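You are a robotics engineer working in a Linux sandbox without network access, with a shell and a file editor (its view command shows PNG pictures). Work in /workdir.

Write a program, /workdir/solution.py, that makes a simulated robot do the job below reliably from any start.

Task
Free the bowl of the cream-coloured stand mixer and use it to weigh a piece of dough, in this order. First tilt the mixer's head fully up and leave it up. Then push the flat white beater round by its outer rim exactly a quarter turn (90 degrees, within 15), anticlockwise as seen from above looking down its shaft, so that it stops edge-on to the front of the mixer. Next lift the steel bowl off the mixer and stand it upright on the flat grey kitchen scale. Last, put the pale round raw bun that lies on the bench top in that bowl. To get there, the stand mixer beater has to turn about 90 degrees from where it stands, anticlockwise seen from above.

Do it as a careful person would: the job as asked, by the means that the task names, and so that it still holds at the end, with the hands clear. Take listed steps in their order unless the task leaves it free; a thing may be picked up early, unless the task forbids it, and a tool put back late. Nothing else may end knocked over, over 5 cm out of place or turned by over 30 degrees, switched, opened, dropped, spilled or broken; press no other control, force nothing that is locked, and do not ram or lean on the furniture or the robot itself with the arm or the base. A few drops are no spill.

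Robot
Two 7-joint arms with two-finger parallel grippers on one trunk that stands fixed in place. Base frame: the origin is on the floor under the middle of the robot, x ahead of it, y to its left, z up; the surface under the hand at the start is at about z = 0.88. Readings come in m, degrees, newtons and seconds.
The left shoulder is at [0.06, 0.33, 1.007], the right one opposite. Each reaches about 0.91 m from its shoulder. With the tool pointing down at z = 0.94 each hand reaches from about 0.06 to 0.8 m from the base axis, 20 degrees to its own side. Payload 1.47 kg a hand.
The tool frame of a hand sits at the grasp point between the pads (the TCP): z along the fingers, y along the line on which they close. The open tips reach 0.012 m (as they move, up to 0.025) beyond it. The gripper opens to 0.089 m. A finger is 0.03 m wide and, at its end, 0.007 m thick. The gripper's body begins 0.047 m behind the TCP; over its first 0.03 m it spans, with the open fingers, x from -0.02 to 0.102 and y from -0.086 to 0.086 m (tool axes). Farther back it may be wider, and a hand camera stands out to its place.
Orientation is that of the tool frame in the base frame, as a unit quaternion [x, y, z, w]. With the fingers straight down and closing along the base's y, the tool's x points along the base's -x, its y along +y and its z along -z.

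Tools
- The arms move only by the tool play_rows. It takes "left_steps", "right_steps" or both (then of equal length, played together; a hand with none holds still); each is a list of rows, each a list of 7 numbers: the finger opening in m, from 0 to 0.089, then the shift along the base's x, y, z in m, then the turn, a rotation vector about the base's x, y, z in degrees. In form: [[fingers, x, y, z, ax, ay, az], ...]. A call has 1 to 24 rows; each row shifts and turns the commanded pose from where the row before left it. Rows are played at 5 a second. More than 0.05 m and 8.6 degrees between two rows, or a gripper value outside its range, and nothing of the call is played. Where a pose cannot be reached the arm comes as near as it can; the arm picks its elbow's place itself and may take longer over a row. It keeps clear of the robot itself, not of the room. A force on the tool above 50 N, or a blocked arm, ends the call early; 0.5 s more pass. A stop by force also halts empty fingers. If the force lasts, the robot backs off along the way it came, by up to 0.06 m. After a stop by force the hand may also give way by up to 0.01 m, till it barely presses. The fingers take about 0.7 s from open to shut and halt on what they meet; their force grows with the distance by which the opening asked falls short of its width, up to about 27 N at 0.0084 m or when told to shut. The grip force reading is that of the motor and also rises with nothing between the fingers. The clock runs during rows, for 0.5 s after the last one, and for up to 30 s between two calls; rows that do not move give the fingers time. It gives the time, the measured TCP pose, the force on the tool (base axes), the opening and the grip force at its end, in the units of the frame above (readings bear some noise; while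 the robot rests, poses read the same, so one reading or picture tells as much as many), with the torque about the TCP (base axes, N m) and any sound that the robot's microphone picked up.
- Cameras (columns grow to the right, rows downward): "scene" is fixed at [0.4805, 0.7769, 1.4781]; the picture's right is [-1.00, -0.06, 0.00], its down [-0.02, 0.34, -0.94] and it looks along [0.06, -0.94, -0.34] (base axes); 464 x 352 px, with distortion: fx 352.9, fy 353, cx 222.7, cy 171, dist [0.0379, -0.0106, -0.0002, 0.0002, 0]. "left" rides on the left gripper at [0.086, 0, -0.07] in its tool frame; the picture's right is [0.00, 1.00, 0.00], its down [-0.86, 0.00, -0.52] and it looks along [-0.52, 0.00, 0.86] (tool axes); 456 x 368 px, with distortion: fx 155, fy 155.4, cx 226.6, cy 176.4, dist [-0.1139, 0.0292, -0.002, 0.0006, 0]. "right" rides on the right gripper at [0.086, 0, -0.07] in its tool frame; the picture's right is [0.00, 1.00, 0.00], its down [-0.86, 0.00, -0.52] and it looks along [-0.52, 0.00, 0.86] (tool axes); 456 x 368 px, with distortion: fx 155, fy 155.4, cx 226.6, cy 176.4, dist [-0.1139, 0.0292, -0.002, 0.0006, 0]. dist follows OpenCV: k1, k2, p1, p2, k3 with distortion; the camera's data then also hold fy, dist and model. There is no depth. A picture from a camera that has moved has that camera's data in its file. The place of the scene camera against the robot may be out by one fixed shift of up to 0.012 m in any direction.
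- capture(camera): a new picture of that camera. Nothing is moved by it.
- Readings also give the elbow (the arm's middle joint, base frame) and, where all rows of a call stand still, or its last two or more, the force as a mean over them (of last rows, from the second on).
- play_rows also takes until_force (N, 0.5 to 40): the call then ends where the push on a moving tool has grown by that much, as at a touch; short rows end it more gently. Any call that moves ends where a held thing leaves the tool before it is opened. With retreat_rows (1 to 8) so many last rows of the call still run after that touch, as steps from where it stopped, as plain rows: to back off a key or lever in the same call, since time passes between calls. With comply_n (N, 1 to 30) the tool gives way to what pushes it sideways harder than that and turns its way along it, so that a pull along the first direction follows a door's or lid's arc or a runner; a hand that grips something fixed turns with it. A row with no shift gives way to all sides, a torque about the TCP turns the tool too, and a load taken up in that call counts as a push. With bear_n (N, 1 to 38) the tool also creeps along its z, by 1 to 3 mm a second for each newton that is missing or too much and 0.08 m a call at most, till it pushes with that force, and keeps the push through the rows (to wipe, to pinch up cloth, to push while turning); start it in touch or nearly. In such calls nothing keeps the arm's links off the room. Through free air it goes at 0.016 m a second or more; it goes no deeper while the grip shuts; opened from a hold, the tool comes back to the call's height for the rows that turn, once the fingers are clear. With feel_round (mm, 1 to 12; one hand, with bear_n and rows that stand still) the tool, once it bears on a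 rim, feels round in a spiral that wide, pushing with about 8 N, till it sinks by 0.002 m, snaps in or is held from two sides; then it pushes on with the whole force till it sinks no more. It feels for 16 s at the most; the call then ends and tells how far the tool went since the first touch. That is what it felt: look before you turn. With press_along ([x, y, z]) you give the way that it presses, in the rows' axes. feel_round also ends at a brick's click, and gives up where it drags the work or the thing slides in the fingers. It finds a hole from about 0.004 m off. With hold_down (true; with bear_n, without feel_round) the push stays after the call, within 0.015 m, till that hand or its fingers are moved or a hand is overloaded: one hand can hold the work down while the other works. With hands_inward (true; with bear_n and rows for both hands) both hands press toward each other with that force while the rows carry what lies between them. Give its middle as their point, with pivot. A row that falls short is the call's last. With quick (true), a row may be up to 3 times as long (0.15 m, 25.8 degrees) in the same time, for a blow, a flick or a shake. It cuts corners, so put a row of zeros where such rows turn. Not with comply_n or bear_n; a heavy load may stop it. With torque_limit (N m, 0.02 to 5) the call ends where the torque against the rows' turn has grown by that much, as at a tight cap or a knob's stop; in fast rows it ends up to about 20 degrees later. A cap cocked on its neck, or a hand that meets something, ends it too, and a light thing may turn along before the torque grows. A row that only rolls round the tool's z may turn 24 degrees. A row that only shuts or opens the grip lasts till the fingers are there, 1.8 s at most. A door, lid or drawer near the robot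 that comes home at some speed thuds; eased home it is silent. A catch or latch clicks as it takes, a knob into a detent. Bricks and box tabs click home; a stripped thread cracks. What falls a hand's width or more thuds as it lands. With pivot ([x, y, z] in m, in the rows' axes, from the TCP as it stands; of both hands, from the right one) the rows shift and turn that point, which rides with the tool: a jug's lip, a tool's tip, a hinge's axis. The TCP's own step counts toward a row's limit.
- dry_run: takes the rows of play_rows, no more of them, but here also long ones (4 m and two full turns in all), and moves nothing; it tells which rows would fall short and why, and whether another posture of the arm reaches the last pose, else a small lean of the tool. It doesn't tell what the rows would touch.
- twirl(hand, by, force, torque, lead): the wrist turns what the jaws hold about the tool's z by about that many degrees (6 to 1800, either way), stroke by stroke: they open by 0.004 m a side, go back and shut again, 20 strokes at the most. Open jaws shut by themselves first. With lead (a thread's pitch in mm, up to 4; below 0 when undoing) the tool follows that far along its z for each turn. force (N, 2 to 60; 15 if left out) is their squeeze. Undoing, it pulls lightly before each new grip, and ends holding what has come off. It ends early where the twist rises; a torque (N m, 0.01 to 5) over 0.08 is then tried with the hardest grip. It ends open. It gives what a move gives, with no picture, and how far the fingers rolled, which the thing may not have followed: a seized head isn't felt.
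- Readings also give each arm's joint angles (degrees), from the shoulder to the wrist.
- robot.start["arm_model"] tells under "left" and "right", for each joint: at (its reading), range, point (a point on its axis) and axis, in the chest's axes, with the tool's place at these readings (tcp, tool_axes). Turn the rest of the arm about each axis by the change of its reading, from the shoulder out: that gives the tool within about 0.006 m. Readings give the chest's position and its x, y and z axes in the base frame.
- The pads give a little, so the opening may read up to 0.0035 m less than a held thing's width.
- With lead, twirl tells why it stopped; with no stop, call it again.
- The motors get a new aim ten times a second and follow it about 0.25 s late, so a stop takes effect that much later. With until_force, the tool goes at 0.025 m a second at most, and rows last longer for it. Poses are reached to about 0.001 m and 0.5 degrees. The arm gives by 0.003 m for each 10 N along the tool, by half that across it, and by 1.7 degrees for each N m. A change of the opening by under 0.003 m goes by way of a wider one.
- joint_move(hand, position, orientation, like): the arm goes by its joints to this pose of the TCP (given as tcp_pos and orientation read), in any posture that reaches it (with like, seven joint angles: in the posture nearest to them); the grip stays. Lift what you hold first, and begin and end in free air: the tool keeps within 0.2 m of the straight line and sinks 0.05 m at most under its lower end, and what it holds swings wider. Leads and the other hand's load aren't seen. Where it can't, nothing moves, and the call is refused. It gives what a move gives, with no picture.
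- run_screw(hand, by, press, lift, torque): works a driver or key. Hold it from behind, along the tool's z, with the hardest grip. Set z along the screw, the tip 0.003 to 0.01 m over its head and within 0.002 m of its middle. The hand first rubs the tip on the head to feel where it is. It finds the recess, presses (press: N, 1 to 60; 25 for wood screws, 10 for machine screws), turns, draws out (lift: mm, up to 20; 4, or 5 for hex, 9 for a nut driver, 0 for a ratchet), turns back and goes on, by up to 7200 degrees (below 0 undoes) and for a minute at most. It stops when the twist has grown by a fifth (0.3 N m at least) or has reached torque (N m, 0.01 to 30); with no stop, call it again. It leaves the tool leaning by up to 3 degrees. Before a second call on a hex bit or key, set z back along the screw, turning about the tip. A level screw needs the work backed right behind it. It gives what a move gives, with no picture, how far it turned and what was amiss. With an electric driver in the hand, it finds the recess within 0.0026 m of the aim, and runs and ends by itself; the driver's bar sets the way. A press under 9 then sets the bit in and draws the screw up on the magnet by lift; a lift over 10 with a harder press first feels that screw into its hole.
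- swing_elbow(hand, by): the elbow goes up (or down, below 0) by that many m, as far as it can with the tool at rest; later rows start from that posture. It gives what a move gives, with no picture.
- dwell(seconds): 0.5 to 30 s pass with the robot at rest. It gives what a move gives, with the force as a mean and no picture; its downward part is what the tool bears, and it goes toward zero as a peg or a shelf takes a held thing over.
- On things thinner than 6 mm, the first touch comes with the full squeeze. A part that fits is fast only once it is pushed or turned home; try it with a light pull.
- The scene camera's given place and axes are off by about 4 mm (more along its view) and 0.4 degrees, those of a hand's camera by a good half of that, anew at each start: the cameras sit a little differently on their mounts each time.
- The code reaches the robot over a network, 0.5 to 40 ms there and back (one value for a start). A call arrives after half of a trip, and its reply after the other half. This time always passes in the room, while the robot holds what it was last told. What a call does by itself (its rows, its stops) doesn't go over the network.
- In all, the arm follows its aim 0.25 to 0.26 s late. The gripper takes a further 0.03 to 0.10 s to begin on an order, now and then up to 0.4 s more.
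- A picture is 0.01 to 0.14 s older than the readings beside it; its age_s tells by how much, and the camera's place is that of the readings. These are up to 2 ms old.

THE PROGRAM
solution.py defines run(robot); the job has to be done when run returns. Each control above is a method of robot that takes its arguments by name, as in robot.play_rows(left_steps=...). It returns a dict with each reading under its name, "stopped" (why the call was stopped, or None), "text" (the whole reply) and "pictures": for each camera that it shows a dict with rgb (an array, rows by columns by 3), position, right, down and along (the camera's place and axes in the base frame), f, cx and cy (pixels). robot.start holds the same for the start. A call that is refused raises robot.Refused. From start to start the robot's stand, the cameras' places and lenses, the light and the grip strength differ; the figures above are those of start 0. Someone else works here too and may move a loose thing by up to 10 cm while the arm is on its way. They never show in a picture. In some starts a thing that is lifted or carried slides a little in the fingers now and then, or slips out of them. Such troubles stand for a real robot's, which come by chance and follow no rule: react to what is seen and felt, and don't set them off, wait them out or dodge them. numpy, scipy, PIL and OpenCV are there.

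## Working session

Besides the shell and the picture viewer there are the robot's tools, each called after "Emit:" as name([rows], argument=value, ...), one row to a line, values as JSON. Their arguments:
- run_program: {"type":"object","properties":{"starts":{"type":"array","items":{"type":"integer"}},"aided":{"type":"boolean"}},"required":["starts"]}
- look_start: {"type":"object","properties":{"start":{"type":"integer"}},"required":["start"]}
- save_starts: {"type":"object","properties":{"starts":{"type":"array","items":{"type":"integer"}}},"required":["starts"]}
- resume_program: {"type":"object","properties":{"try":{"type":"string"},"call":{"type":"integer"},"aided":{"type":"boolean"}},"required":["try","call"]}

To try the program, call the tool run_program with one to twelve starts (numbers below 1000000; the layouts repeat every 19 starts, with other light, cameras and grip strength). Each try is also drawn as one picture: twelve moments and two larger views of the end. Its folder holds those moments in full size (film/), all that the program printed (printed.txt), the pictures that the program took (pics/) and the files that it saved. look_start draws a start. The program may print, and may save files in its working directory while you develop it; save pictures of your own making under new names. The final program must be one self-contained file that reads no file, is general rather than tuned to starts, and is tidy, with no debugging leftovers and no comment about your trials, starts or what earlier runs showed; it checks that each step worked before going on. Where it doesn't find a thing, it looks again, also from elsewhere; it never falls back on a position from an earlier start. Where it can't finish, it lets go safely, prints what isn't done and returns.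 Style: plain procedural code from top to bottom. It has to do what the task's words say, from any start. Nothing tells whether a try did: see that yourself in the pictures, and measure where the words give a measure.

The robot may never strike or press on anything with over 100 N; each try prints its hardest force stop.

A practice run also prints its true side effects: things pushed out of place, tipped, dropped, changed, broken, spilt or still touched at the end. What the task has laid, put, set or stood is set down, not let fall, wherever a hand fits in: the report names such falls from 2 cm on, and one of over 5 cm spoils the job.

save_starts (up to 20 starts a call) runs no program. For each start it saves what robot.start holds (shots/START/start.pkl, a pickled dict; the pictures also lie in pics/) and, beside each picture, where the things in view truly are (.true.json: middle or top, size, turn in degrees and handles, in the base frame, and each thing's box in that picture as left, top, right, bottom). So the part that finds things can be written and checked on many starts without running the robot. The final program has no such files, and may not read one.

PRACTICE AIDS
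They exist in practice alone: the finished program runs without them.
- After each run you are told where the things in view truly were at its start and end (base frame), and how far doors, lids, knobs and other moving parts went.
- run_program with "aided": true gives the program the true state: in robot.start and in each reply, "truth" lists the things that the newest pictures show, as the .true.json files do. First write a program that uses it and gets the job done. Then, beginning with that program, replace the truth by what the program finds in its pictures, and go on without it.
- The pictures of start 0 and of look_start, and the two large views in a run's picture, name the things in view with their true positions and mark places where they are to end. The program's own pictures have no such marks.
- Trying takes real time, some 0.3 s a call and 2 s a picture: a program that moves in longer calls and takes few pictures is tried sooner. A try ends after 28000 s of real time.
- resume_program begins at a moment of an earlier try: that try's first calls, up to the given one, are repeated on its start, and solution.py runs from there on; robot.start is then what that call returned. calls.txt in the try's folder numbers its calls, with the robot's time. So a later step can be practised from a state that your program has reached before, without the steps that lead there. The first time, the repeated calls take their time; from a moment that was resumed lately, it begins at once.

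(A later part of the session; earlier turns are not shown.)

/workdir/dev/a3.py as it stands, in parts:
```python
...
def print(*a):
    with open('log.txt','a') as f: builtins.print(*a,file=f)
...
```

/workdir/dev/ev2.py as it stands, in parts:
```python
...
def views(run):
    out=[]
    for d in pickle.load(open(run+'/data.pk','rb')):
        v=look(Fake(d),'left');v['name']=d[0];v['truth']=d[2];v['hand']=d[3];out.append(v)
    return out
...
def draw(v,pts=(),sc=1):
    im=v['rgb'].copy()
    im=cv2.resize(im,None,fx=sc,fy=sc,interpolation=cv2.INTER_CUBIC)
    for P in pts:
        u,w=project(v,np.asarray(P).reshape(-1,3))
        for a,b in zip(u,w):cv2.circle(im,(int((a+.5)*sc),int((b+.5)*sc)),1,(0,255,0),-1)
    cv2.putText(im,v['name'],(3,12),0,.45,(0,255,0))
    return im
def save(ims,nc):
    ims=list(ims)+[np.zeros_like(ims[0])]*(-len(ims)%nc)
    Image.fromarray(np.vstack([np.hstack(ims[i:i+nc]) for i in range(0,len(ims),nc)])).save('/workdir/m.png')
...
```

```bash
cd /workdir; for r in runs/019_* runs/02[01]_*; do echo -n "$r: "; grep " r t .* op 0.05[345]" $r/log.txt | sed -E 's/.* op (0\.[0-9]+) ([0-9.]+) .*/\2/' | tr '\n' ' '; echo; done; cd dev; python - <<'EOF'
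from ev2 import *
vs=views('/workdir/runs/024_start9')
h=[v for v in vs if 'holds' in v['name']]
print([v['name'] for v in h])
save([draw(v) for v in h[2:6]],4)
EOF
```

```text
runs/019_start1: 3.0 1.8 1.4 1.5 2.0 1.8 
runs/019_start11: 
runs/019_start2: 2.8 1.2 1.2 1.5 1.3 1.8 
runs/020_start11: 
runs/020_start14: 2.5 1.8 1.3 1.5 1.7 1.7 
runs/020_start15: 2.9 2.2 1.6 1.4 1.4 2.2 
runs/020_start16: 3.4 1.9 1.6 1.5 1.7 1.8 
runs/020_start17: 2.3 2.1 1.8 1.4 1.6 1.9 
runs/020_start18: 2.9 2.0 2.3 1.8 1.5 2.5 
runs/021_start11: 2.6 1.9 1.9 1.9 1.4 2.2 
runs/021_start7: 2.5 1.4 1.5 1.1 1.6 1.7 
runs/021_start8: 3.2 2.5 1.6 1.0 1.2 1.5 
runs/021_start9: 2.5 2.0 1.7 1.9 1.9 1.8 
['18_holds_bun', '19_holds_bun', '21_holds_bun', '22_holds_bun', '24_holds_bun', '25_holds_bun', '27_holds_bun', '28_holds_bun', '30_holds_bun', '31_holds_bun']
```

View /workdir/m.png

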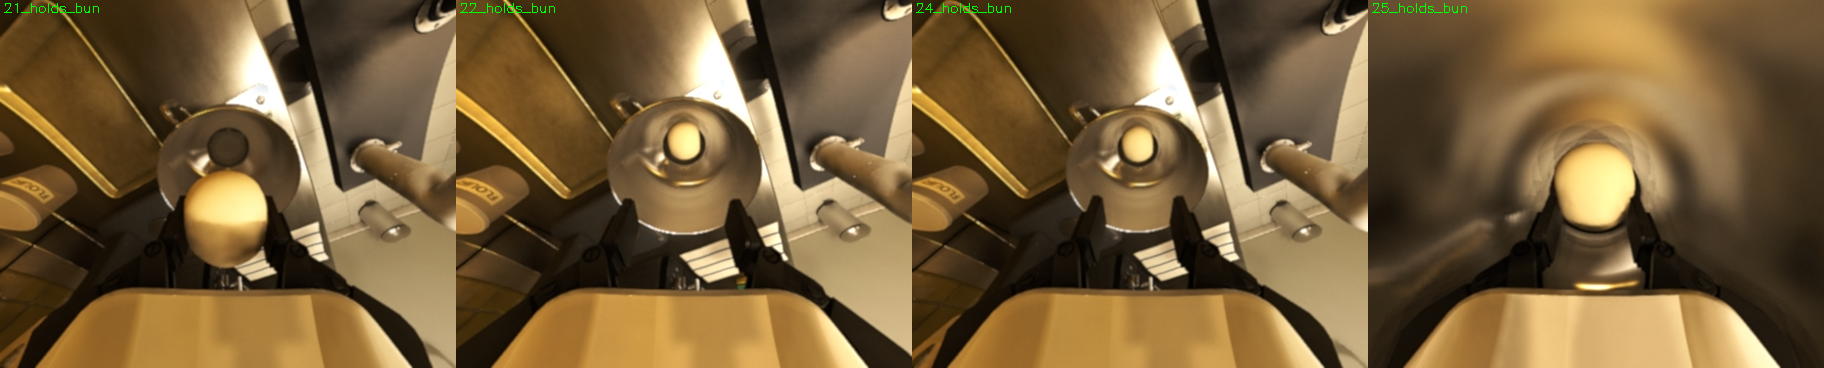

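```bash
cd /workdir/dev; ls; cat mk2.sh mki.sh lg.sh ed.py; wc -l final.py; sed -n 1,400p final.py
```

```text
a1.py
a2.py
a3.py
bsim.py
cam.py
dm.py
e1.py
e2.py
e3.py
e4.py
e5.py
e6.py
e7.py
e8.py
e_b.py
e_bun.py
e_h.py
e_h2.py
e_r.py
e_s.py
e_w.py
e_y.py
e_y2.py
ed.py
ev.py
ev2.py
final.py
final_old.py
ikl.py
inj.py
kin.py
lg.sh
lib.py
mk.sh
mk2.sh
mki.sh
mont.py
slips.py
t1.py
t2.py
t3.py
t4.py
t5.py
t6.py
t7.py
t8.py
t9.py
trace.py
v1.py
v2.py
v3.py
vis.py
x_tip.py
#!/bin/sh
cd /workdir/dev; cat final.py "$@" > /workdir/solution.py
#!/bin/sh
# mki.sh "inj list" "seat" [extra file]
cd /workdir/dev; cat final.py trace.py > /workdir/solution.py; python - "$1" "$2" >> /workdir/solution.py <<'PY'
import sys
print('SEAT =',sys.argv[2]); print(open('inj.py').read().replace('__INJ__',sys.argv[1]))
PY
[ -n "$3" ] && cat $3 >> /workdir/solution.py; true
#!/bin/sh
# lg.sh run from_pattern [to_pattern]
grep -n "" /workdir/runs/$1/log.txt | sed -n "/$2/,/${3:-ZZZZ}/p" | grep -v "look [0-9]\|find_scale move\|find_bowl move\|in_reach" | sed -E 's/\[-?[0-9]+, -?[0-9]+, -?[0-9]+, -?[0-9]+, -?[0-9]+, -?[0-9]+, -?[0-9]+\]//; s/the force on the tool changed by as much//; s/ +/ /g; s/stopped in //' | cut -c1-190
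s=open('/workdir/dev/final.py').read()
def rep(a,b):
    global s
    assert s.count(a)==1,(s.count(a),a)
    s=s.replace(a,b)
def between(a,b,new):
    global s
    i=s.index(a);j=s.index(b,i)
    s=s[:i]+new+s[j:]
def done():
    open('/workdir/dev/final.py','w').write(s)
    import ast;ast.parse(s)
770 final.py
"""Tilt the mixer's head up, turn its beater, stand its bowl on the scale and put the bun in it.

Things are found by fitting small wire models to the pictures of the hand cameras.
Lengths are in metres, angles in degrees and forces in newtons, all in the base frame.
"""
import itertools

import cv2
import numpy as np
from scipy.spatial.transform import Rotation

X, Y, Z = np.eye(3)
OPEN, EMPTY = 0.089, 0.002
CAMERA_ON_TOOL = np.array([0.086, 0, -0.07])
RIGHT_YAWS = range(-300, 16, 15)
ROUGH_BENCH_HEIGHT = 0.88

# The mixer, measured from the seat of its bowl with the head down: x runs backward, y to the left.
SEAT_HEIGHT = 0.04
HINGE = np.array([0.205, 0, 0.192])
HANDLE = np.array([-0.096, 0, 0.248])
BEATER_TOP = np.array([0, 0, 0.148])
BASE_MIDDLE, BASE_HALF_SIZE = np.array([0.07, 0, 0]), np.array([0.18, 0.11])
FULL_TILT = 50
HANDLE_RADIUS, BEATER_RADIUS = 0.0055, 0.0045

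BOWL_RADIUS, BOWL_HEIGHT, BOWL_FLOOR, FOOT_RADIUS, BOWL_WEIGHT = 0.099, 0.151, 0.006, 0.05, 5.9
RIM_GRASP, FOOT_CLEARANCE, SAG_PER_OPENING = np.array([0, 0.096, -0.025]), 0.011, 6
SCALE_HALF_SIZE, SCALE_HEIGHT, PAN_OFFSET = np.array([0.109, 0.084]), 0.018, 0.018
BUN_RADIUS, BUN_HALF_HEIGHT, BUN_GRIP = 0.036, 0.0245, 0.054

readings = {}
carried = {}


# ---------------------------------------------------------------- geometry

def unit(vectors):
    return vectors / (np.linalg.norm(vectors, axis=-1, keepdims=True) + 1e-12)


def turn(axis, degrees):
    """Rotation matrix about an axis; an array of angles gives an array of matrices."""
    return Rotation.from_rotvec(np.multiply.outer(np.radians(degrees), axis)).as_matrix()


def tool_axes(yaw, pitch, roll=0):
    """Pitch 0 points the fingers ahead and 90 down. Roll -90 puts the camera on their right."""
    return turn(Z, yaw) @ turn(Y, 90 + pitch) @ turn(Z, roll)


def lean_axes(lean):
    return turn(X, lean[0]) @ turn(Y, lean[1])


def level_distance(a, b):
    return np.linalg.norm((a - b)[..., :2], axis=-1)


def mixer_axes(mixer, tilt=0):
    return turn(Z, mixer['yaw']) @ turn(Y, tilt)


def on_mixer(mixer, point, tilt=0):
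    """Where a point of the mixer is; a point of its head swings about the hinge with the tilt."""
    return mixer['seat'] + mixer_axes(mixer) @ HINGE + mixer_axes(mixer, tilt) @ (point - HINGE)


def bench_height(mixer):
    return mixer['seat'][2] - SEAT_HEIGHT


def pan_middle(scale):
    return scale['top'] + turn(Z, scale['yaw']) @ X * PAN_OFFSET


def ground_under(foot, mixer, scale):
    """Height of the surface that would bear the bowl's foot there, or None across an edge."""
    for top, yaw, half_size in ((on_mixer(mixer, BASE_MIDDLE), mixer['yaw'], BASE_HALF_SIZE),
                                (scale['top'], scale['yaw'], SCALE_HALF_SIZE)):
        corner_radius = 0.03
        beyond = np.abs((foot - top) @ turn(Z, yaw))[:2] - half_size + corner_radius
        outside = np.linalg.norm(np.maximum(beyond, 0)) - corner_radius
        if outside < -0.025:
            return top[2]
        if outside < FOOT_RADIUS + 0.012:
            return None
    return bench_height(mixer)


# ---------------------------------------------------------------- motion

def note(reply):
    readings.update(reply)
    return reply


def pose(hand):
    return np.array(readings[hand + '_tcp_pos']), Rotation.from_quat(readings[hand + '_orientation']).as_matrix()


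def opening(hand):
    return readings[hand + '_opening']


def mean_force(robot, hand):
    return np.array(note(robot.dwell(seconds=0.6))[hand + '_ft_force'])


def rows_through(start, poses, grip, step, twist=8):
    rows = []
    for (position, axes), (next_position, next_axes) in itertools.pairwise([start, *poses]):
        shift = next_position - position
        spin = Rotation.from_matrix(next_axes @ axes.T).as_rotvec(degrees=True)
        count = int(max(np.linalg.norm(shift) / step, np.linalg.norm(spin) / twist)) + 1
        rows += [[grip, *(shift / count).tolist(), *(spin / count).tolist()]] * count
    return rows


def move(robot, hand, poses, grip, step=0.04, touch=None, start=None):
    """Lead the hand through (position, axes) poses. False if a touch or a lost load ended the move."""
    rows = rows_through(start or pose(hand), poses, grip, step) + [[grip, 0, 0, 0, 0, 0, 0]]
    options = {'until_force': touch} if touch else {}
    for first in range(0, len(rows), 24):
        reply = note(robot.play_rows(**{hand + '_steps': rows[first:first + 24]}, **options))
        if 'out of reach' in reply['text']:
            raise RuntimeError(f'the {hand} hand cannot reach where it has to go')
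        if reply['stopped']:
            if not touch and 'left the tool' not in reply['stopped']:
                raise RuntimeError(f'the {hand} hand met something on its way')
            return False
    return True


def shift(robot, hand, by, grip, **options):
    position, axes = pose(hand)
    return move(robot, hand, [(position + by, axes)], grip, **options)


def in_reach(robot, hand, poses):
    rows = rows_through(pose(hand), poses, OPEN, 0.15, 45)
    return 'fall short' not in robot.dry_run(**{hand + '_steps': rows})['text']


def set_fingers(robot, hand, grip):
    note(robot.play_rows(**{hand + '_steps': [[grip, 0, 0, 0, 0, 0, 0]] * 4}))


def right_yaw():
    """Yaw of the upright right hand, counted within the range through which its wrist turns."""
    closing = pose('right')[1][:, 1]
    return (np.degrees(np.arctan2(-closing[0], closing[1])) - 35) % 360 - 325


def wound_to(position, yaw):
    """Poses that lead the upright right hand there, turning the way round that its wrist allows."""
    return [((pose('right')[0] + position) / 2, tool_axes((right_yaw() + yaw) / 2, 90)), (position, tool_axes(yaw, 90))]


def ready_left_arm(robot):
    """Take the posture from which the left arm reaches both the head and the bowl."""
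    note(robot.joint_move(hand='left', position=[0.46, 0.25, 1.22], like=[95, -50, -45, 110, -55, 90, -125],
                          orientation=Rotation.from_matrix(tool_axes(0, 65)).as_quat().tolist()))


# ---------------------------------------------------------------- pictures

def project(view, points):
    seen = (points - view['position']) @ np.array([view['right'], view['down'], view['along']]).T
    depth = np.maximum(seen[..., 2], 1e-3)
    x, y = seen[..., 0] / depth, seen[..., 1] / depth
    r2 = np.minimum(x * x + y * y, 5)
    k1, k2, p1, p2, k3 = view['dist']
    radial = 1 + r2 * (k1 + r2 * (k2 + r2 * k3))
    column = view['f'] * (x * radial + 2 * p1 * x * y + p2 * (r2 + 2 * x * x)) + view['cx']
    row = view['fy'] * (y * radial + p1 * (r2 + 2 * y * y) + 2 * p2 * x * y) + view['cy']
    return np.where(seen[..., 2] > 0.02, column, -99).astype(np.float32), row.astype(np.float32)


def look(robot, hand):
    """A hand camera's data with its picture in log colour, blank where the gripper is in the way."""
    view = dict(note(robot.capture(camera=hand))['pictures'][hand])
    position, axes = pose(hand)
    hidden = np.zeros(view['rgb'].shape[:2], np.uint8)
    hidden[int(view['cy'] + 0.66 * view['f']):] = 1
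    for side in (-1, 1):
        finger = np.array([(x, side * (opening(hand) / 2 + y), z) for x in (-0.017, 0.017)
                           for y, z in ((-0.002, 0.025), (0.012, 0.025), (0.04, -0.047), (-0.002, -0.047))])
        corners = np.stack(project(view, position + finger @ axes.T), -1).astype(np.int32)
        cv2.fillConvexPoly(hidden, cv2.convexHull(corners), 1)
    view['image'] = np.log(cv2.GaussianBlur(view['rgb'].astype(np.float32), (0, 0), 0.7) + 12)
    view['image'][hidden > 0] = np.nan
    return view


def look_from(robot, hand, camera, axes, grip=OPEN):
    move(robot, hand, [(camera - axes @ CAMERA_ON_TOOL, axes)], grip)
    return look(robot, hand)


def colour(view, points):
    return cv2.remap(view['image'], *project(view, points), cv2.INTER_LINEAR, borderValue=(np.nan,) * 3)


# ---------------------------------------------------------------- wire models

def wire(spacing, *lines):
    """Evenly spaced points, with their tangents, along polylines."""
    points, tangents = [], []
    for line in lines:
        for a, b in itertools.pairwise(np.array(line, float)):
            count = max(1, round(np.linalg.norm(b - a) / spacing))
            points += [a + (b - a) * (i + 0.5) / count for i in range(count)]
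            tangents += [unit(b - a)] * count
    return np.array(points), np.array(tangents)


def box_outline(x, y, half_x, half_y, bevel):
    a, b = half_x - bevel, half_y - bevel
    half = [(half_x, -b), (half_x, b), (a, half_y), (-a, half_y)]
    return [(x + i, y + j, 0) for i, j in half + [(-i, -j) for i, j in half] + half[:1]]


def placed(model, origins, rotations):
    points, tangents = model
    return origins[:, None] + points @ rotations.swapaxes(-1, -2), tangents @ rotations.swapaxes(-1, -2)


CIRCLE = turn(Z, np.arange(0, 360, 6)) @ X
RIM_MODEL = BOWL_RADIUS * CIRCLE, np.cross(Z, CIRCLE)
HANDLE_MODEL = wire(0.004, *[[(0.026, side * 0.033, 0), (0.008, side * 0.033, 0), (0, side * 0.025, 0), (0, 0, 0)]
                             for side in (-1, 1)])
BEATER_MODEL = wire(0.008, [(0, 0, -0.025), (0, 0, -0.118)],
                    *[[(0, side * r, -depth) for r, depth in ((0, 0.018), (0.045, 0.022), (0.054, 0.036),
                                                              (0.05, 0.086), (0.045, 0.093), (0, 0.124))]
                      for side in (-1, 1)])
SCALE_MODEL = wire(0.016, box_outline(0, 0, *SCALE_HALF_SIZE, 0.012))
PANEL_MODEL = wire(0.01, box_outline(-0.086, 0, 0.012, 0.03, 0.002), box_outline(-0.086, -0.055, 0.009, 0.009, 0.005))


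def tube_score(views, points, tangents, radius, sign):
    """How well the wires run along tubes brighter (sign 1) or darker (-1) than both their sides."""
    scores = []
    for view in views:
        across = radius * unit(np.cross(tangents, points - view['position']))
        a, b, c, d = (sign * colour(view, points + k * across).mean(-1) for k in (-1.6, -0.45, 0.45, 1.6))
        scores.append(np.nan_to_num(np.tanh(b + c - 2 * np.maximum(a, d))).mean(-1))
    return np.mean(scores, 0)


def edge_score(views, points, tangents, rough):
    """How well the wires run along edges: colour changes across them and not along them."""
    scores = []
    for view in views:
        sight = points - view['position']
        reach = (3 if rough else 1.2) * (sight @ view['along'])[..., None] / view['f']
        across = unit(np.cross(tangents, sight))
        change, ripple = (((colour(view, points + reach * way) - colour(view, points - reach * way)) ** 2).mean(-1)
                          for way in (across, np.cross(unit(sight), across)))
        scores.append(np.nan_to_num((change - ripple) / (change + ripple + 0.015)).mean(-1))
    return np.mean(scores, 0)


def bun_score(view, middles, rough):
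    """How well a bun's outline at each middle is filled: brighter than around it, or warmer than glare."""
    squash = np.array([1, 1, BUN_HALF_HEIGHT / BUN_RADIUS])
    sight = (middles - view['position']) / squash
    first = unit(np.cross(sight, view['down']))[:, None]
    second = np.cross(unit(sight)[:, None], first)
    widening = 1 / np.sqrt(1 - np.minimum(BUN_RADIUS ** 2 / (sight ** 2).sum(-1), 0.5))[:, None, None]
    outline = (CIRCLE[::2, :1] * first + CIRCLE[::2, 1:2] * second) * squash * BUN_RADIUS * widening
    margin = 0.3 if rough else 0.1
    core, inner, outer = (colour(view, middles[:, None] + k * outline) for k in (0.4, 1 - margin, 1 + margin))
    brighter, warmer = (np.minimum(core @ mix, inner @ mix) - outer @ mix for mix in (np.ones(3) / 3, (1, 0, -1)))
    contrast = np.where(core[..., 0] > np.log(170), np.maximum(brighter, warmer), brighter)
    return np.nan_to_num(np.tanh(2 * contrast)).mean(-1)


def search(score, middle, spread, step):
    """Best (score, parameters) within middle +- spread: a rough grid, then its peaks refined."""
    step = np.array(step, float)
    counts = np.floor(np.array(spread) / step + 1e-6)
    grid = middle + step * np.stack(np.meshgrid(*[np.arange(-n, n + 1) for n in counts]), -1).reshape(-1, len(step))
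    rough = np.concatenate([score(grid[i:i + 2000], True) for i in range(0, len(grid), 2000)])
    neighbours = step * np.array(list(itertools.product(*[(0, -1, 1) if s else (0,) for s in spread])))
    peaks = []
    for _ in range(5):
        best = grid[rough.argmax()]
        rough[(np.abs(grid - best) < 2.5 * step).all(1)] = -np.inf
        size = 0.5
        while size > 0.03:
            values = score(best + size * neighbours, False)
            best = best + size * neighbours[values.argmax()]
            if values.max() <= values[0] + 1e-6:
                size /= 2
        peaks.append((values.max(), best))
    return max(peaks, key=lambda peak: peak[0])


def fit_mixer(views, middle, spread):
    """Fit x, y and z of the bowl's seat, the mixer's yaw, its head's tilt and its beater's angle."""
    def score(guess, rough):
        mixer, tilt = {'seat': guess[:, :3], 'yaw': guess[:, 3]}, guess[:, 4]
        head = mixer_axes(mixer, tilt)
        total = tube_score(views, *placed(HANDLE_MODEL, on_mixer(mixer, HANDLE, tilt), head), HANDLE_RADIUS, -1)
        total += edge_score(views, *placed(RIM_MODEL, mixer['seat'] + BOWL_HEIGHT * Z, mixer_axes(mixer)), rough)
        if not tilt.any():
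            return total / 2
        beater = placed(BEATER_MODEL, on_mixer(mixer, BEATER_TOP, tilt), head @ turn(Z, guess[:, 5]))
        return (total + 2 * tube_score(views, *beater, BEATER_RADIUS, 1)) / 4
    return search(score, middle, spread, (0.008, 0.008, 0.005, 4, 1.25, 10))


def fit_rim(views, middle, spread, lean):
    """Fit x, y and z of the middle of the bowl's rim, and its lean about x and y."""
    def score(guess, rough):
        return edge_score(views, *placed(RIM_MODEL, guess[:, :3], lean_axes(guess[:, 3:].T)), rough)
    return search(score, [*middle, 0, 0], (*spread, lean, lean), (0.01, 0.01, 0.01, 10, 10))


def fit_scale(views, middle, spread):
    """Fit x, y, z and yaw of the scale's top, by its outline and by its display and button."""
    def score(guess, rough):
        parts = (placed(model, guess[:, :3], turn(Z, guess[:, 3])) for model in (SCALE_MODEL, PANEL_MODEL))
        return sum(edge_score(views, *part, rough) for part in parts) / 2
    return search(score, middle, spread, (0.01, 0.01, 0.01, 8))


def fit_bun(view, middle, spread):
    return search(lambda guess, rough: bun_score(view, guess, rough), middle, spread, (0.008, 0.008, 0.008))


# ---------------------------------------------------------------- the head

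def find_mixer(robot):
    """Survey the bench for the mixer's black handle and its bowl, then measure them from close by."""
    survey = [look_from(robot, 'left', np.array([0.35, 0.22, 1.24]), tool_axes(0, 45))]
    for camera in ((0.41, 0.12, 1.28), (0.39, 0.2, 1.22), (0.43, 0.07, 1.33)):
        survey.append(look_from(robot, 'left', np.array(camera), tool_axes(12, 15, -90)))
        score, found = fit_mixer(survey[-2:], (0.78, 0.16, ROUGH_BENCH_HEIGHT + SEAT_HEIGHT, 0, 0, 0),
                                 (0.18, 0.24, 0.015, 0, 0, 0))
        if score < 0.3:
            continue
        views = [look_from(robot, 'left', found[:3] + HANDLE + offset, tool_axes(12, pitch, -90), 0.06)
                 for offset, pitch in (((-0.18, -0.04, 0.08), 15), ((-0.18, -0.05, -0.04), 5), ((-0.15, -0.12, 0.02), 5))]
        score, found = fit_mixer(views, found, (0.024, 0.024, 0.01, 20, 0, 0))
        if score > 0.42:
            return {'seat': found[:3], 'yaw': found[3], 'tilt': 0}
    raise RuntimeError('the mixer was not found')


def measure_head(robot, mixer):
    """Update the mixer's place, the tilt of its head and the angle of its beater."""
    beater = on_mixer(mixer, BEATER_TOP - 0.07 * Z, FULL_TILT)
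    views = []
    for spread, offsets in ((0.008, ((-0.2, -0.09, -0.02), (-0.2, -0.06, 0.06))),
                            (0.024, ((-0.24, -0.11, 0.04), (-0.22, -0.04, 0.11)))):
        views += [look_from(robot, 'left', beater + mixer_axes(mixer) @ offset, tool_axes(mixer['yaw'] + 10, 10, -90), 0.06)
                  for offset in offsets]
        score, found = fit_mixer(views, (*mixer['seat'], mixer['yaw'], FULL_TILT / 2, 45),
                                 (spread, spread, 0, 1, FULL_TILT / 2 + 1, 90))
        if score > 0.3:
            mixer.update(seat=found[:3], yaw=found[3], tilt=found[4], beater=(found[5] + 45) % 180 - 45)
            return
    raise RuntimeError("the mixer's head could not be made out")


def handle_grasp(mixer, tilt, slack=0):
    """The round handle rolls between the pads, so the hand need not turn with the head."""
    axes = mixer_axes(mixer, -0.36 * tilt) @ tool_axes(12, 5, -90)
    return on_mixer(mixer, HANDLE, tilt) - 0.013 * axes[:, 2] + slack, axes


def swing_head(robot, mixer):
    """Lead the held handle up its arc, giving way to forces across it. True once the stop is felt."""
    tilt, slack = mixer['tilt'], np.zeros(3)
    aim = handle_grasp(mixer, tilt)
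    while tilt < FULL_TILT + 4 and opening('left') > 0.006:
        force = mean_force(robot, 'left')
        way = unit(mixer_axes(mixer, tilt) @ np.cross(Y, HANDLE - HINGE))
        near_top = tilt >= FULL_TILT - 3
        if force @ way < (-9 if near_top else -14):
            move(robot, 'left', [handle_grasp(mixer, tilt - 0.2, slack)], 0, start=aim)
            return near_top
        slack = slack + 0.00015 * (force - (force @ way) * way)
        tilts = [tilt + 0.4] if near_top else np.linspace(tilt, min(tilt + 8, FULL_TILT - 3), 5)[1:]
        arc = [handle_grasp(mixer, t, slack) for t in tilts]
        if not move(robot, 'left', arc, 0, start=aim):
            break
        tilt, aim = tilts[-1], arc[-1]
    return False


def raise_head(robot):
    mixer = find_mixer(robot)
    for _ in range(3):
        position, axes = handle_grasp(mixer, mixer['tilt'])
        move(robot, 'left', [(position - 0.06 * axes[:, 2], axes)], 0.04)
        held = move(robot, 'left', [(position, axes)], 0.04, step=0.02, touch=6)
        if held:
```

```bash
cd /workdir/dev; sed -n 400,800p final.py
```

```text
        if held:
            set_fingers(robot, 'left', 0)
            held = 0.007 < opening('left') < 0.017
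        at_stop = held and swing_head(robot, mixer)
        set_fingers(robot, 'left', 0.025)
        shift(robot, 'left', -0.06 * pose('left')[1][:, 2], 0.025, step=0.02)
        if not held and mixer['tilt'] < 3:
            mixer = find_mixer(robot)
            continue
        measure_head(robot, mixer)
        if at_stop and mixer['tilt'] > FULL_TILT - 3:
            return mixer
    raise RuntimeError('the head would not go up and stay there')


# ---------------------------------------------------------------- the beater

def rim_push(mixer, angle, sense):
    """Pose of the shut fingers behind the beater's outer rim, for a turn in that sense (1 or -1)."""
    cos, sin = np.cos(np.radians(angle)), np.sin(np.radians(angle))
    rim = on_mixer(mixer, BEATER_TOP + (-0.05 * sin, 0.05 * cos, -0.088), mixer['tilt'])
    behind = mixer_axes(mixer) @ (0, 0.012 + 0.0075 * max(sin, 0), -0.026 * cos)
    axes = tool_axes(mixer['yaw'] + 4, 0, -90)
    return rim + sense * behind - 0.01 * axes[:, 2], axes


def turn_beater(robot, mixer):
    goal, bias = 90 + mixer['beater'] / 2, 0
    for _ in range(4):
        sense = np.sign(goal - mixer['beater'])
        angles = np.arange(mixer['beater'] - 12 * sense, goal, 4 * sense).tolist()[:-1] + [goal - sense]
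        path = [rim_push(mixer, angle + bias, sense) for angle in angles]
        position, axes = path[0]
        move(robot, 'left', [(position - 0.07 * axes[:, 2], axes)], 0)
        pushed = move(robot, 'left', path[:1], 0, step=0.015, touch=5)
        if pushed:
            pushed = move(robot, 'left', path[1:], 0, step=0.01, touch=8)
            shift(robot, 'left', 0.015 * sense * mixer_axes(mixer) @ Y, 0, step=0.01)
        shift(robot, 'left', -0.09 * axes[:, 2], 0, step=0.02)
        measure_head(robot, mixer)
        if mixer['tilt'] < FULL_TILT - 3:
            raise RuntimeError('the head has come down again')
        if abs(mixer['beater'] - goal) < 7:
            break
        if pushed and abs(mixer['beater'] - goal) < 20:
            bias += goal - mixer['beater']
    if abs(mixer['beater'] - goal) > 13:
        raise RuntimeError('the beater would not stop edge-on')
    move(robot, 'left', [(np.array([0.46, 0.27, 1.26]), tool_axes(10, 10, -90))], 0.04)
    ready_left_arm(robot)


# ---------------------------------------------------------------- the bowl

def find_scale(robot, mixer, last=None):
    """Find the scale with the right camera, near where it was last seen or anywhere in front."""
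    height = bench_height(mixer) + SCALE_HEIGHT
    middle = np.array([*last['top'], last['yaw']] if last else [0.48, 0, height, 0])
    spread = (0.12, 0.12, 0, 24) if last else (0.18, 0.25, 0, 40)
    for offset in ((-0.11, -0.24, 0.32), (-0.17, -0.2, 0.34), (-0.05, -0.3, 0.3)):
        view = look_from(robot, 'right', middle[:3] + offset, tool_axes(0, 90))
        score, found = fit_scale([view], middle, spread)
        if score > 0.4:
            return {'top': found[:3], 'yaw': found[3]}
    raise RuntimeError('the scale was not found')


def find_bowl(robot, near):
    """Return the middle of the bowl's rim and its lean about x and y."""
    views = []
    for spread, lean, offsets in (((0.12, 0.12, 0.02), 0.1, ((-0.23, 0.03, 0.16), (-0.19, 0.1, 0.12))),
                                  ((0.1, 0.1, 0.02), 50, ((-0.24, -0.03, 0.2),)),
                                  ((0.22, 0.22, 0.04), 0.1, ((-0.27, 0.08, 0.22),))):
        for offset in offsets:
            camera = np.maximum(near + offset, (0.3, 0.06, 0))
            views.append(look_from(robot, 'left', camera, tool_axes(0, 65), 0.06))
        score, found = fit_rim(views[-3:], near, spread, lean)
        if score > 0.5:
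            return found[:3], found[3:]
    raise RuntimeError('the bowl was not found')


def grasp_bowl(robot, rim, lean):
    """Pinch the left side of the rim. True if the wall is between the pads."""
    position = rim + lean_axes(lean) @ RIM_GRASP
    axes = lean_axes(lean) @ tool_axes(0, np.clip(65 - lean[1], 65, 90))
    move(robot, 'left', [(position - 0.065 * axes[:, 2], axes)], 0.04)
    if not move(robot, 'left', [(position, axes)], 0.04, step=0.015, touch=4):
        return False
    set_fingers(robot, 'left', 0)
    return EMPTY < opening('left') < 0.014


def load(robot):
    return -mean_force(robot, 'left')[2]


def bears_bowl(robot):
    return abs(load(robot) - BOWL_WEIGHT) < 1.6 and EMPTY < opening('left') < 0.016


def take_weight(robot):
    """Rise until the bowl's foot is clear. It sags in a weak grip, which shows in the fingers' opening."""
    height, wall = pose('left')[0][2], opening('left')
    for _ in range(7):
        sag = SAG_PER_OPENING * np.clip(opening('left') - wall, 0, 0.004)
        if pose('left')[0][2] - height - sag > FOOT_CLEARANCE or not shift(robot, 'left', 0.005 * Z, 0, step=0.003):
            break
    return bears_bowl(robot)


def next_foot_place(foot, mixer, scale):
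    """The bowl goes forward off the mixer's base, then to the scale's height, then over its pan."""
    pan, forward = pan_middle(scale), -mixer_axes(mixer) @ X
    past_base = (foot - on_mixer(mixer, BASE_MIDDLE)) @ forward - BASE_HALF_SIZE[0] - FOOT_RADIUS
    if foot[2] > pan[2] + 0.01 and past_base < 0.008:
        return foot + (0.012 - past_base) * forward
    if abs(foot[2] - pan[2]) > 0.005:
        return np.array([foot[0], foot[1], pan[2]])
    return pan


def way_to_bare_bench(foot, mixer, scale):
    ways = (length * way for length in np.arange(0, 0.4, 0.01) for way in CIRCLE[::5])
    return next(way for way in ways if ground_under(foot + way, mixer, scale) == bench_height(mixer))


def right_bowl(robot, foot, lean, mixer, scale):
    """Turn a bowl that leans or lies on its side upright, just over bare bench."""
    foot = foot + way_to_bare_bench(foot, mixer, scale)
    foot[2] = bench_height(mixer) + 2 * FOOT_CLEARANCE
    shift(robot, 'left', FOOT_CLEARANCE * Z, 0, step=0.004)
    upright = lean_axes(lean).T @ pose('left')[1]
    move(robot, 'left', [(foot + BOWL_HEIGHT * Z + RIM_GRASP, upright)], 0, step=0.008, touch=15)


def catch_bowl(robot):
    """Renew the grip on a bowl that has slipped or touched. If it has dropped, follow it down first."""
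    if readings['left_gripper_force'] < 5 or opening('left') < EMPTY:
        shift(robot, 'left', -0.025 * Z, 0.03, step=0.005, touch=4)
    set_fingers(robot, 'left', 0)
    return opening('left') > EMPTY


def carry_bowl(robot, foot, mixer, scale):
    """Carry the lifted bowl low toward the pan. If it slips or touches, stop where it can stand."""
    hold = pose('left')[0] - foot
    for _ in range(12):
        if level_distance(foot, pan_middle(scale)) < 0.16:
            scale = find_scale(robot, mixer, scale)
        way = next_foot_place(foot, mixer, scale) - foot
        length = np.linalg.norm(way)
        if length < 0.004:
            break
        free = shift(robot, 'left', unit(way) * min(length, 0.09), 0, step=0.012, touch=3.5) and bears_bowl(robot)
        foot = pose('left')[0] - hold
        if not free:
            if ground_under(foot, mixer, scale) is None and catch_bowl(robot):
                take_weight(robot)
                shift(robot, 'left', way_to_bare_bench(foot, mixer, scale), 0, step=0.012, touch=8)
            break
    return scale


def set_bowl_down(robot):
    """Lower the hand until the bowl stands by itself, and open the fingers."""
    if load(robot) > BOWL_WEIGHT - 1.2:
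        shift(robot, 'left', -0.09 * Z, 0, step=0.004, touch=3)
    for _ in range(20):
        if load(robot) < (1 if opening('left') < 0.008 else -4):
            break
        shift(robot, 'left', -0.002 * Z, 0)
    set_fingers(robot, 'left', 0.04)
    del carried['bowl']


def move_bowl(robot, mixer):
    """Stand the bowl on the scale and return the middle of its rim there."""
    rim, scale = mixer['seat'] + BOWL_HEIGHT * Z, None
    for _ in range(10):
        scale = find_scale(robot, mixer, scale)
        rim, lean = find_bowl(robot, rim)
        foot, upright = rim - lean_axes(lean) @ Z * BOWL_HEIGHT, np.abs(lean).max() < 6
        if upright and level_distance(foot, pan_middle(scale)) < 0.022:
            move(robot, 'left', [(np.array([0.35, 0.33, 1.23]), tool_axes(0, 65))], 0.04)
            return rim
        if grasp_bowl(robot, rim, lean):
            carried['bowl'] = True
            if not upright:
                right_bowl(robot, foot, lean, mixer, scale)
            elif take_weight(robot):
                foot[2] = ground_under(foot, mixer, scale) or foot[2]
                scale = carry_bowl(robot, foot, mixer, scale)
            rim = pose('left')[0] - RIM_GRASP
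            rim[2] = (ground_under(rim, mixer, scale) or bench_height(mixer)) + BOWL_HEIGHT
            set_bowl_down(robot)
        shift(robot, 'left', -0.075 * pose('left')[1][:, 2], 0.04, step=0.015)
    raise RuntimeError('the bowl could not be brought to stand on the scale')


# ---------------------------------------------------------------- the bun

def bun_place_in(rim):
    return rim + (BOWL_FLOOR + BUN_HALF_HEIGHT - BOWL_HEIGHT) * Z


def look_into_bowl(robot, rim, grip):
    """Return the middle of the rim as seen from above, and the bun's middle if it lies inside."""
    for offset in ((-0.02, -0.03, 0.11), (-0.06, -0.07, 0.15), (-0.08, 0, 0.15)):
        move(robot, 'right', wound_to(rim + offset, right_yaw()), grip, step=0.025)
        view = look(robot, 'right')
        score, found = fit_rim([view], rim, (0.12, 0.12, 0), 0)
        if score > 0.4:
            score, bun = fit_bun(view, bun_place_in(found[:3]), (0.024, 0.024, 0))
            return found[:3], bun if score > 0.42 else None
    raise RuntimeError('the bowl was not found on the scale')


def find_bun(robot, bench):
    for x, y in ((0.35, -0.24), (0.45, -0.36), (0.45, -0.12), (0.38, 0.04)):
        move(robot, 'right', wound_to(np.array([x + 0.086, y, bench + 0.28]), 0), OPEN)
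        score, bun = fit_bun(look(robot, 'right'), (0.53, y, bench + BUN_HALF_HEIGHT), (0.24, 0.3, 0))
        if score > 0.7:
            return bun
    raise RuntimeError('the bun was not found')


def bun_approach(robot, bun, rim, refused):
    """Choose the grasp that keeps the hand farthest from the bowl, turned away from refused yaws.

    Close to the bowl the hand leans away from it. Returns yaw, axes and where the approach begins.
    """
    footprint = np.array([(x, y, 0) for x, half_y in ((-0.045, 0), (-0.02, 0.08), (0.02, 0.08), (0.102, 0.03))
                          for y in (-half_y, half_y)])
    lean = np.clip(400 * (0.2 - level_distance(bun, rim)), 0, 28)
    room = {yaw: min(level_distance(bun + footprint @ tool_axes(yaw, 90).T, rim).min(), 0.18) for yaw in RIGHT_YAWS}
    for yaw in sorted(RIGHT_YAWS, key=lambda yaw: (-room[yaw], abs(yaw - right_yaw()))):
        axes = tool_axes(yaw, 90 - lean)
        above = bun + axes[:, 2] / axes[2, 2] * (rim[2] + 0.06 - bun[2])
        if all(abs(np.cos(np.radians(yaw - other))) < 0.9 for other in refused):
            if in_reach(robot, 'right', wound_to(above, yaw) + [(above, axes), (bun, axes)]):
                return yaw, axes, above
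    raise RuntimeError('the bun lies where the hand cannot get round it')


def holds_bun(robot):
    """The pale bun fills the dark gap between the pads, down to the fingers' roots."""
    view = look(robot, 'right')
    position, axes = pose('right')
    gap = np.array([[(0.015, y, z) for y in (-0.012, 0, 0.012) for z in (0.005, 0.015, 0.025)]])
    pads = np.array([[(0.015, side * (opening('right') / 2 + 0.005), z) for side in (-1, 1) for z in (-0.02, -0.01, 0)]])
    grey = view['rgb'].mean(-1).astype(np.float32)
    between, beside = (cv2.remap(grey, *project(view, position + points @ axes.T), cv2.INTER_LINEAR) for points in (gap, pads))
    return np.median(between) > max(2.5 * np.median(beside), 0.6 * np.percentile(grey, 90))


def reach_round_bun(robot, bun, axes):
    """Come down round the bun, checking its place on the way. Returns 'there', 'moved' or 'blocked'."""
    for distance in (0.08, 0.045):
        if not move(robot, 'right', [(bun - distance * axes[:, 2], axes)], OPEN, step=0.02, touch=4):
            return 'blocked'
        score, seen = fit_bun(look(robot, 'right'), bun, (0.12, 0.12, 0))
        if score < 0.4 or level_distance(seen, bun) > 0.015:
            return 'moved'
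        bun = seen
    return 'there' if move(robot, 'right', [(bun + 0.003 * Z, axes)], OPEN, step=0.015, touch=4) else 'blocked'


def pick_bun(robot, bench, rim):
    """Take the bun from the bench and lift it above the rim."""
    refused = []
    for _ in range(5):
        bun = find_bun(robot, bench)
        yaw, axes, above = bun_approach(robot, bun, rim, refused)
        move(robot, 'right', wound_to(above, yaw) + [(above, axes)], OPEN)
        outcome = reach_round_bun(robot, bun, axes)
        if outcome == 'blocked':
            refused.append(yaw)
        if outcome == 'there':
            set_fingers(robot, 'right', BUN_GRIP)
            carried['bun'] = [(above, axes), pose('right')]
            if shift(robot, 'right', -0.03 * axes[:, 2], BUN_GRIP, step=0.015) and holds_bun(robot):
                if move(robot, 'right', [(above, axes)], BUN_GRIP, step=0.025) and holds_bun(robot):
                    return
            del carried['bun']
        move(robot, 'right', [(above, axes)], OPEN, step=0.025)
    raise RuntimeError('the bun could not be picked up')


def way_into_bowl(robot, rim):
    """Poses over, in and on the floor of the bowl. The hand leans so that its camera clears the wall."""
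    for yaw in sorted(RIGHT_YAWS, key=lambda yaw: abs(yaw - right_yaw())):
        leaning = tool_axes(yaw, 105)
        floor = bun_place_in(rim) + 0.003 * (turn(Z, yaw) @ X + Z)
        above, inside = (np.array([floor[0], floor[1], rim[2] + height]) for height in (0.06, -0.03))
        over, down = wound_to(above, yaw), [(inside, leaning), (floor, leaning)]
        if in_reach(robot, 'right', over + down):
            return over, down
    raise RuntimeError('the hand cannot reach into the bowl')


def lay_bun(robot, rim):
    """Lower the bun to the bowl's floor and let go. If something is in the way, keep it and rise again."""
    over, down = way_into_bowl(robot, rim)
    if move(robot, 'right', over, BUN_GRIP, step=0.025):
        move(robot, 'right', down, BUN_GRIP, step=0.01, touch=3)
    grip = BUN_GRIP
    if pose('right')[0][2] < bun_place_in(rim)[2] + 0.02 or not holds_bun(robot):
        grip = 0.077
        set_fingers(robot, 'right', grip)
        del carried['bun']
    way_out = down[:1] if pose('right')[0][2] < down[0][0][2] else []
    move(robot, 'right', way_out + over[-1:], grip, step=0.015)


def move_bun(robot, mixer, rim):
    for _ in range(4):
        if 'bun' not in carried:
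            pick_bun(robot, bench_height(mixer), rim)
        rim, _ = look_into_bowl(robot, rim, BUN_GRIP)
        if holds_bun(robot):
            lay_bun(robot, rim)
        else:
            del carried['bun']
        if 'bun' not in carried:
            rim, bun = look_into_bowl(robot, rim, OPEN)
            if bun is not None:
                move(robot, 'right', wound_to(np.array([0.38, -0.28, 1.22]), right_yaw()), OPEN)
                return
    raise RuntimeError('the bun could not be laid in the bowl')


# ---------------------------------------------------------------- the job

def let_go(robot):
    """Set down whatever is carried, open the fingers and draw both hands back."""
    if 'bowl' in carried:
        set_bowl_down(robot)
    if 'bun' in carried:
        way_back = carried['bun']
        shift(robot, 'right', max(way_back[0][0][2] - pose('right')[0][2], 0) * Z, BUN_GRIP, step=0.015)
        move(robot, 'right', way_back, BUN_GRIP, step=0.015, touch=3)
    for hand in ('left', 'right'):
        position, axes = pose(hand)
        grip = min(opening(hand) + 0.022, OPEN)
        set_fingers(robot, hand, grip)
        back = [(position - 0.06 * axes[:, 2], axes)]
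        if in_reach(robot, hand, back):
            move(robot, hand, back, grip, touch=5)


def run(robot):
    note(robot.start)
    carried.clear()
    to_do = ["tilt the mixer's head up", 'turn the beater', 'stand the bowl on the scale', 'put the bun in the bowl']
    try:
        ready_left_arm(robot)
        mixer = raise_head(robot)
        to_do.pop(0)
        turn_beater(robot, mixer)
        to_do.pop(0)
        rim = move_bowl(robot, mixer)
        to_do.pop(0)
        move_bun(robot, mixer, rim)
        print('Done: the head is up, the beater is edge-on, and the bun lies in the bowl on the scale.')
    except (RuntimeError, robot.Refused) as trouble:
        print(f'Stopped: {trouble}. Not done: {"; ".join(to_do)}.')
        try:
            let_go(robot)
        except (RuntimeError, robot.Refused) as trouble:
            print(f'The hands could not be drawn fully clear: {trouble}.')
```

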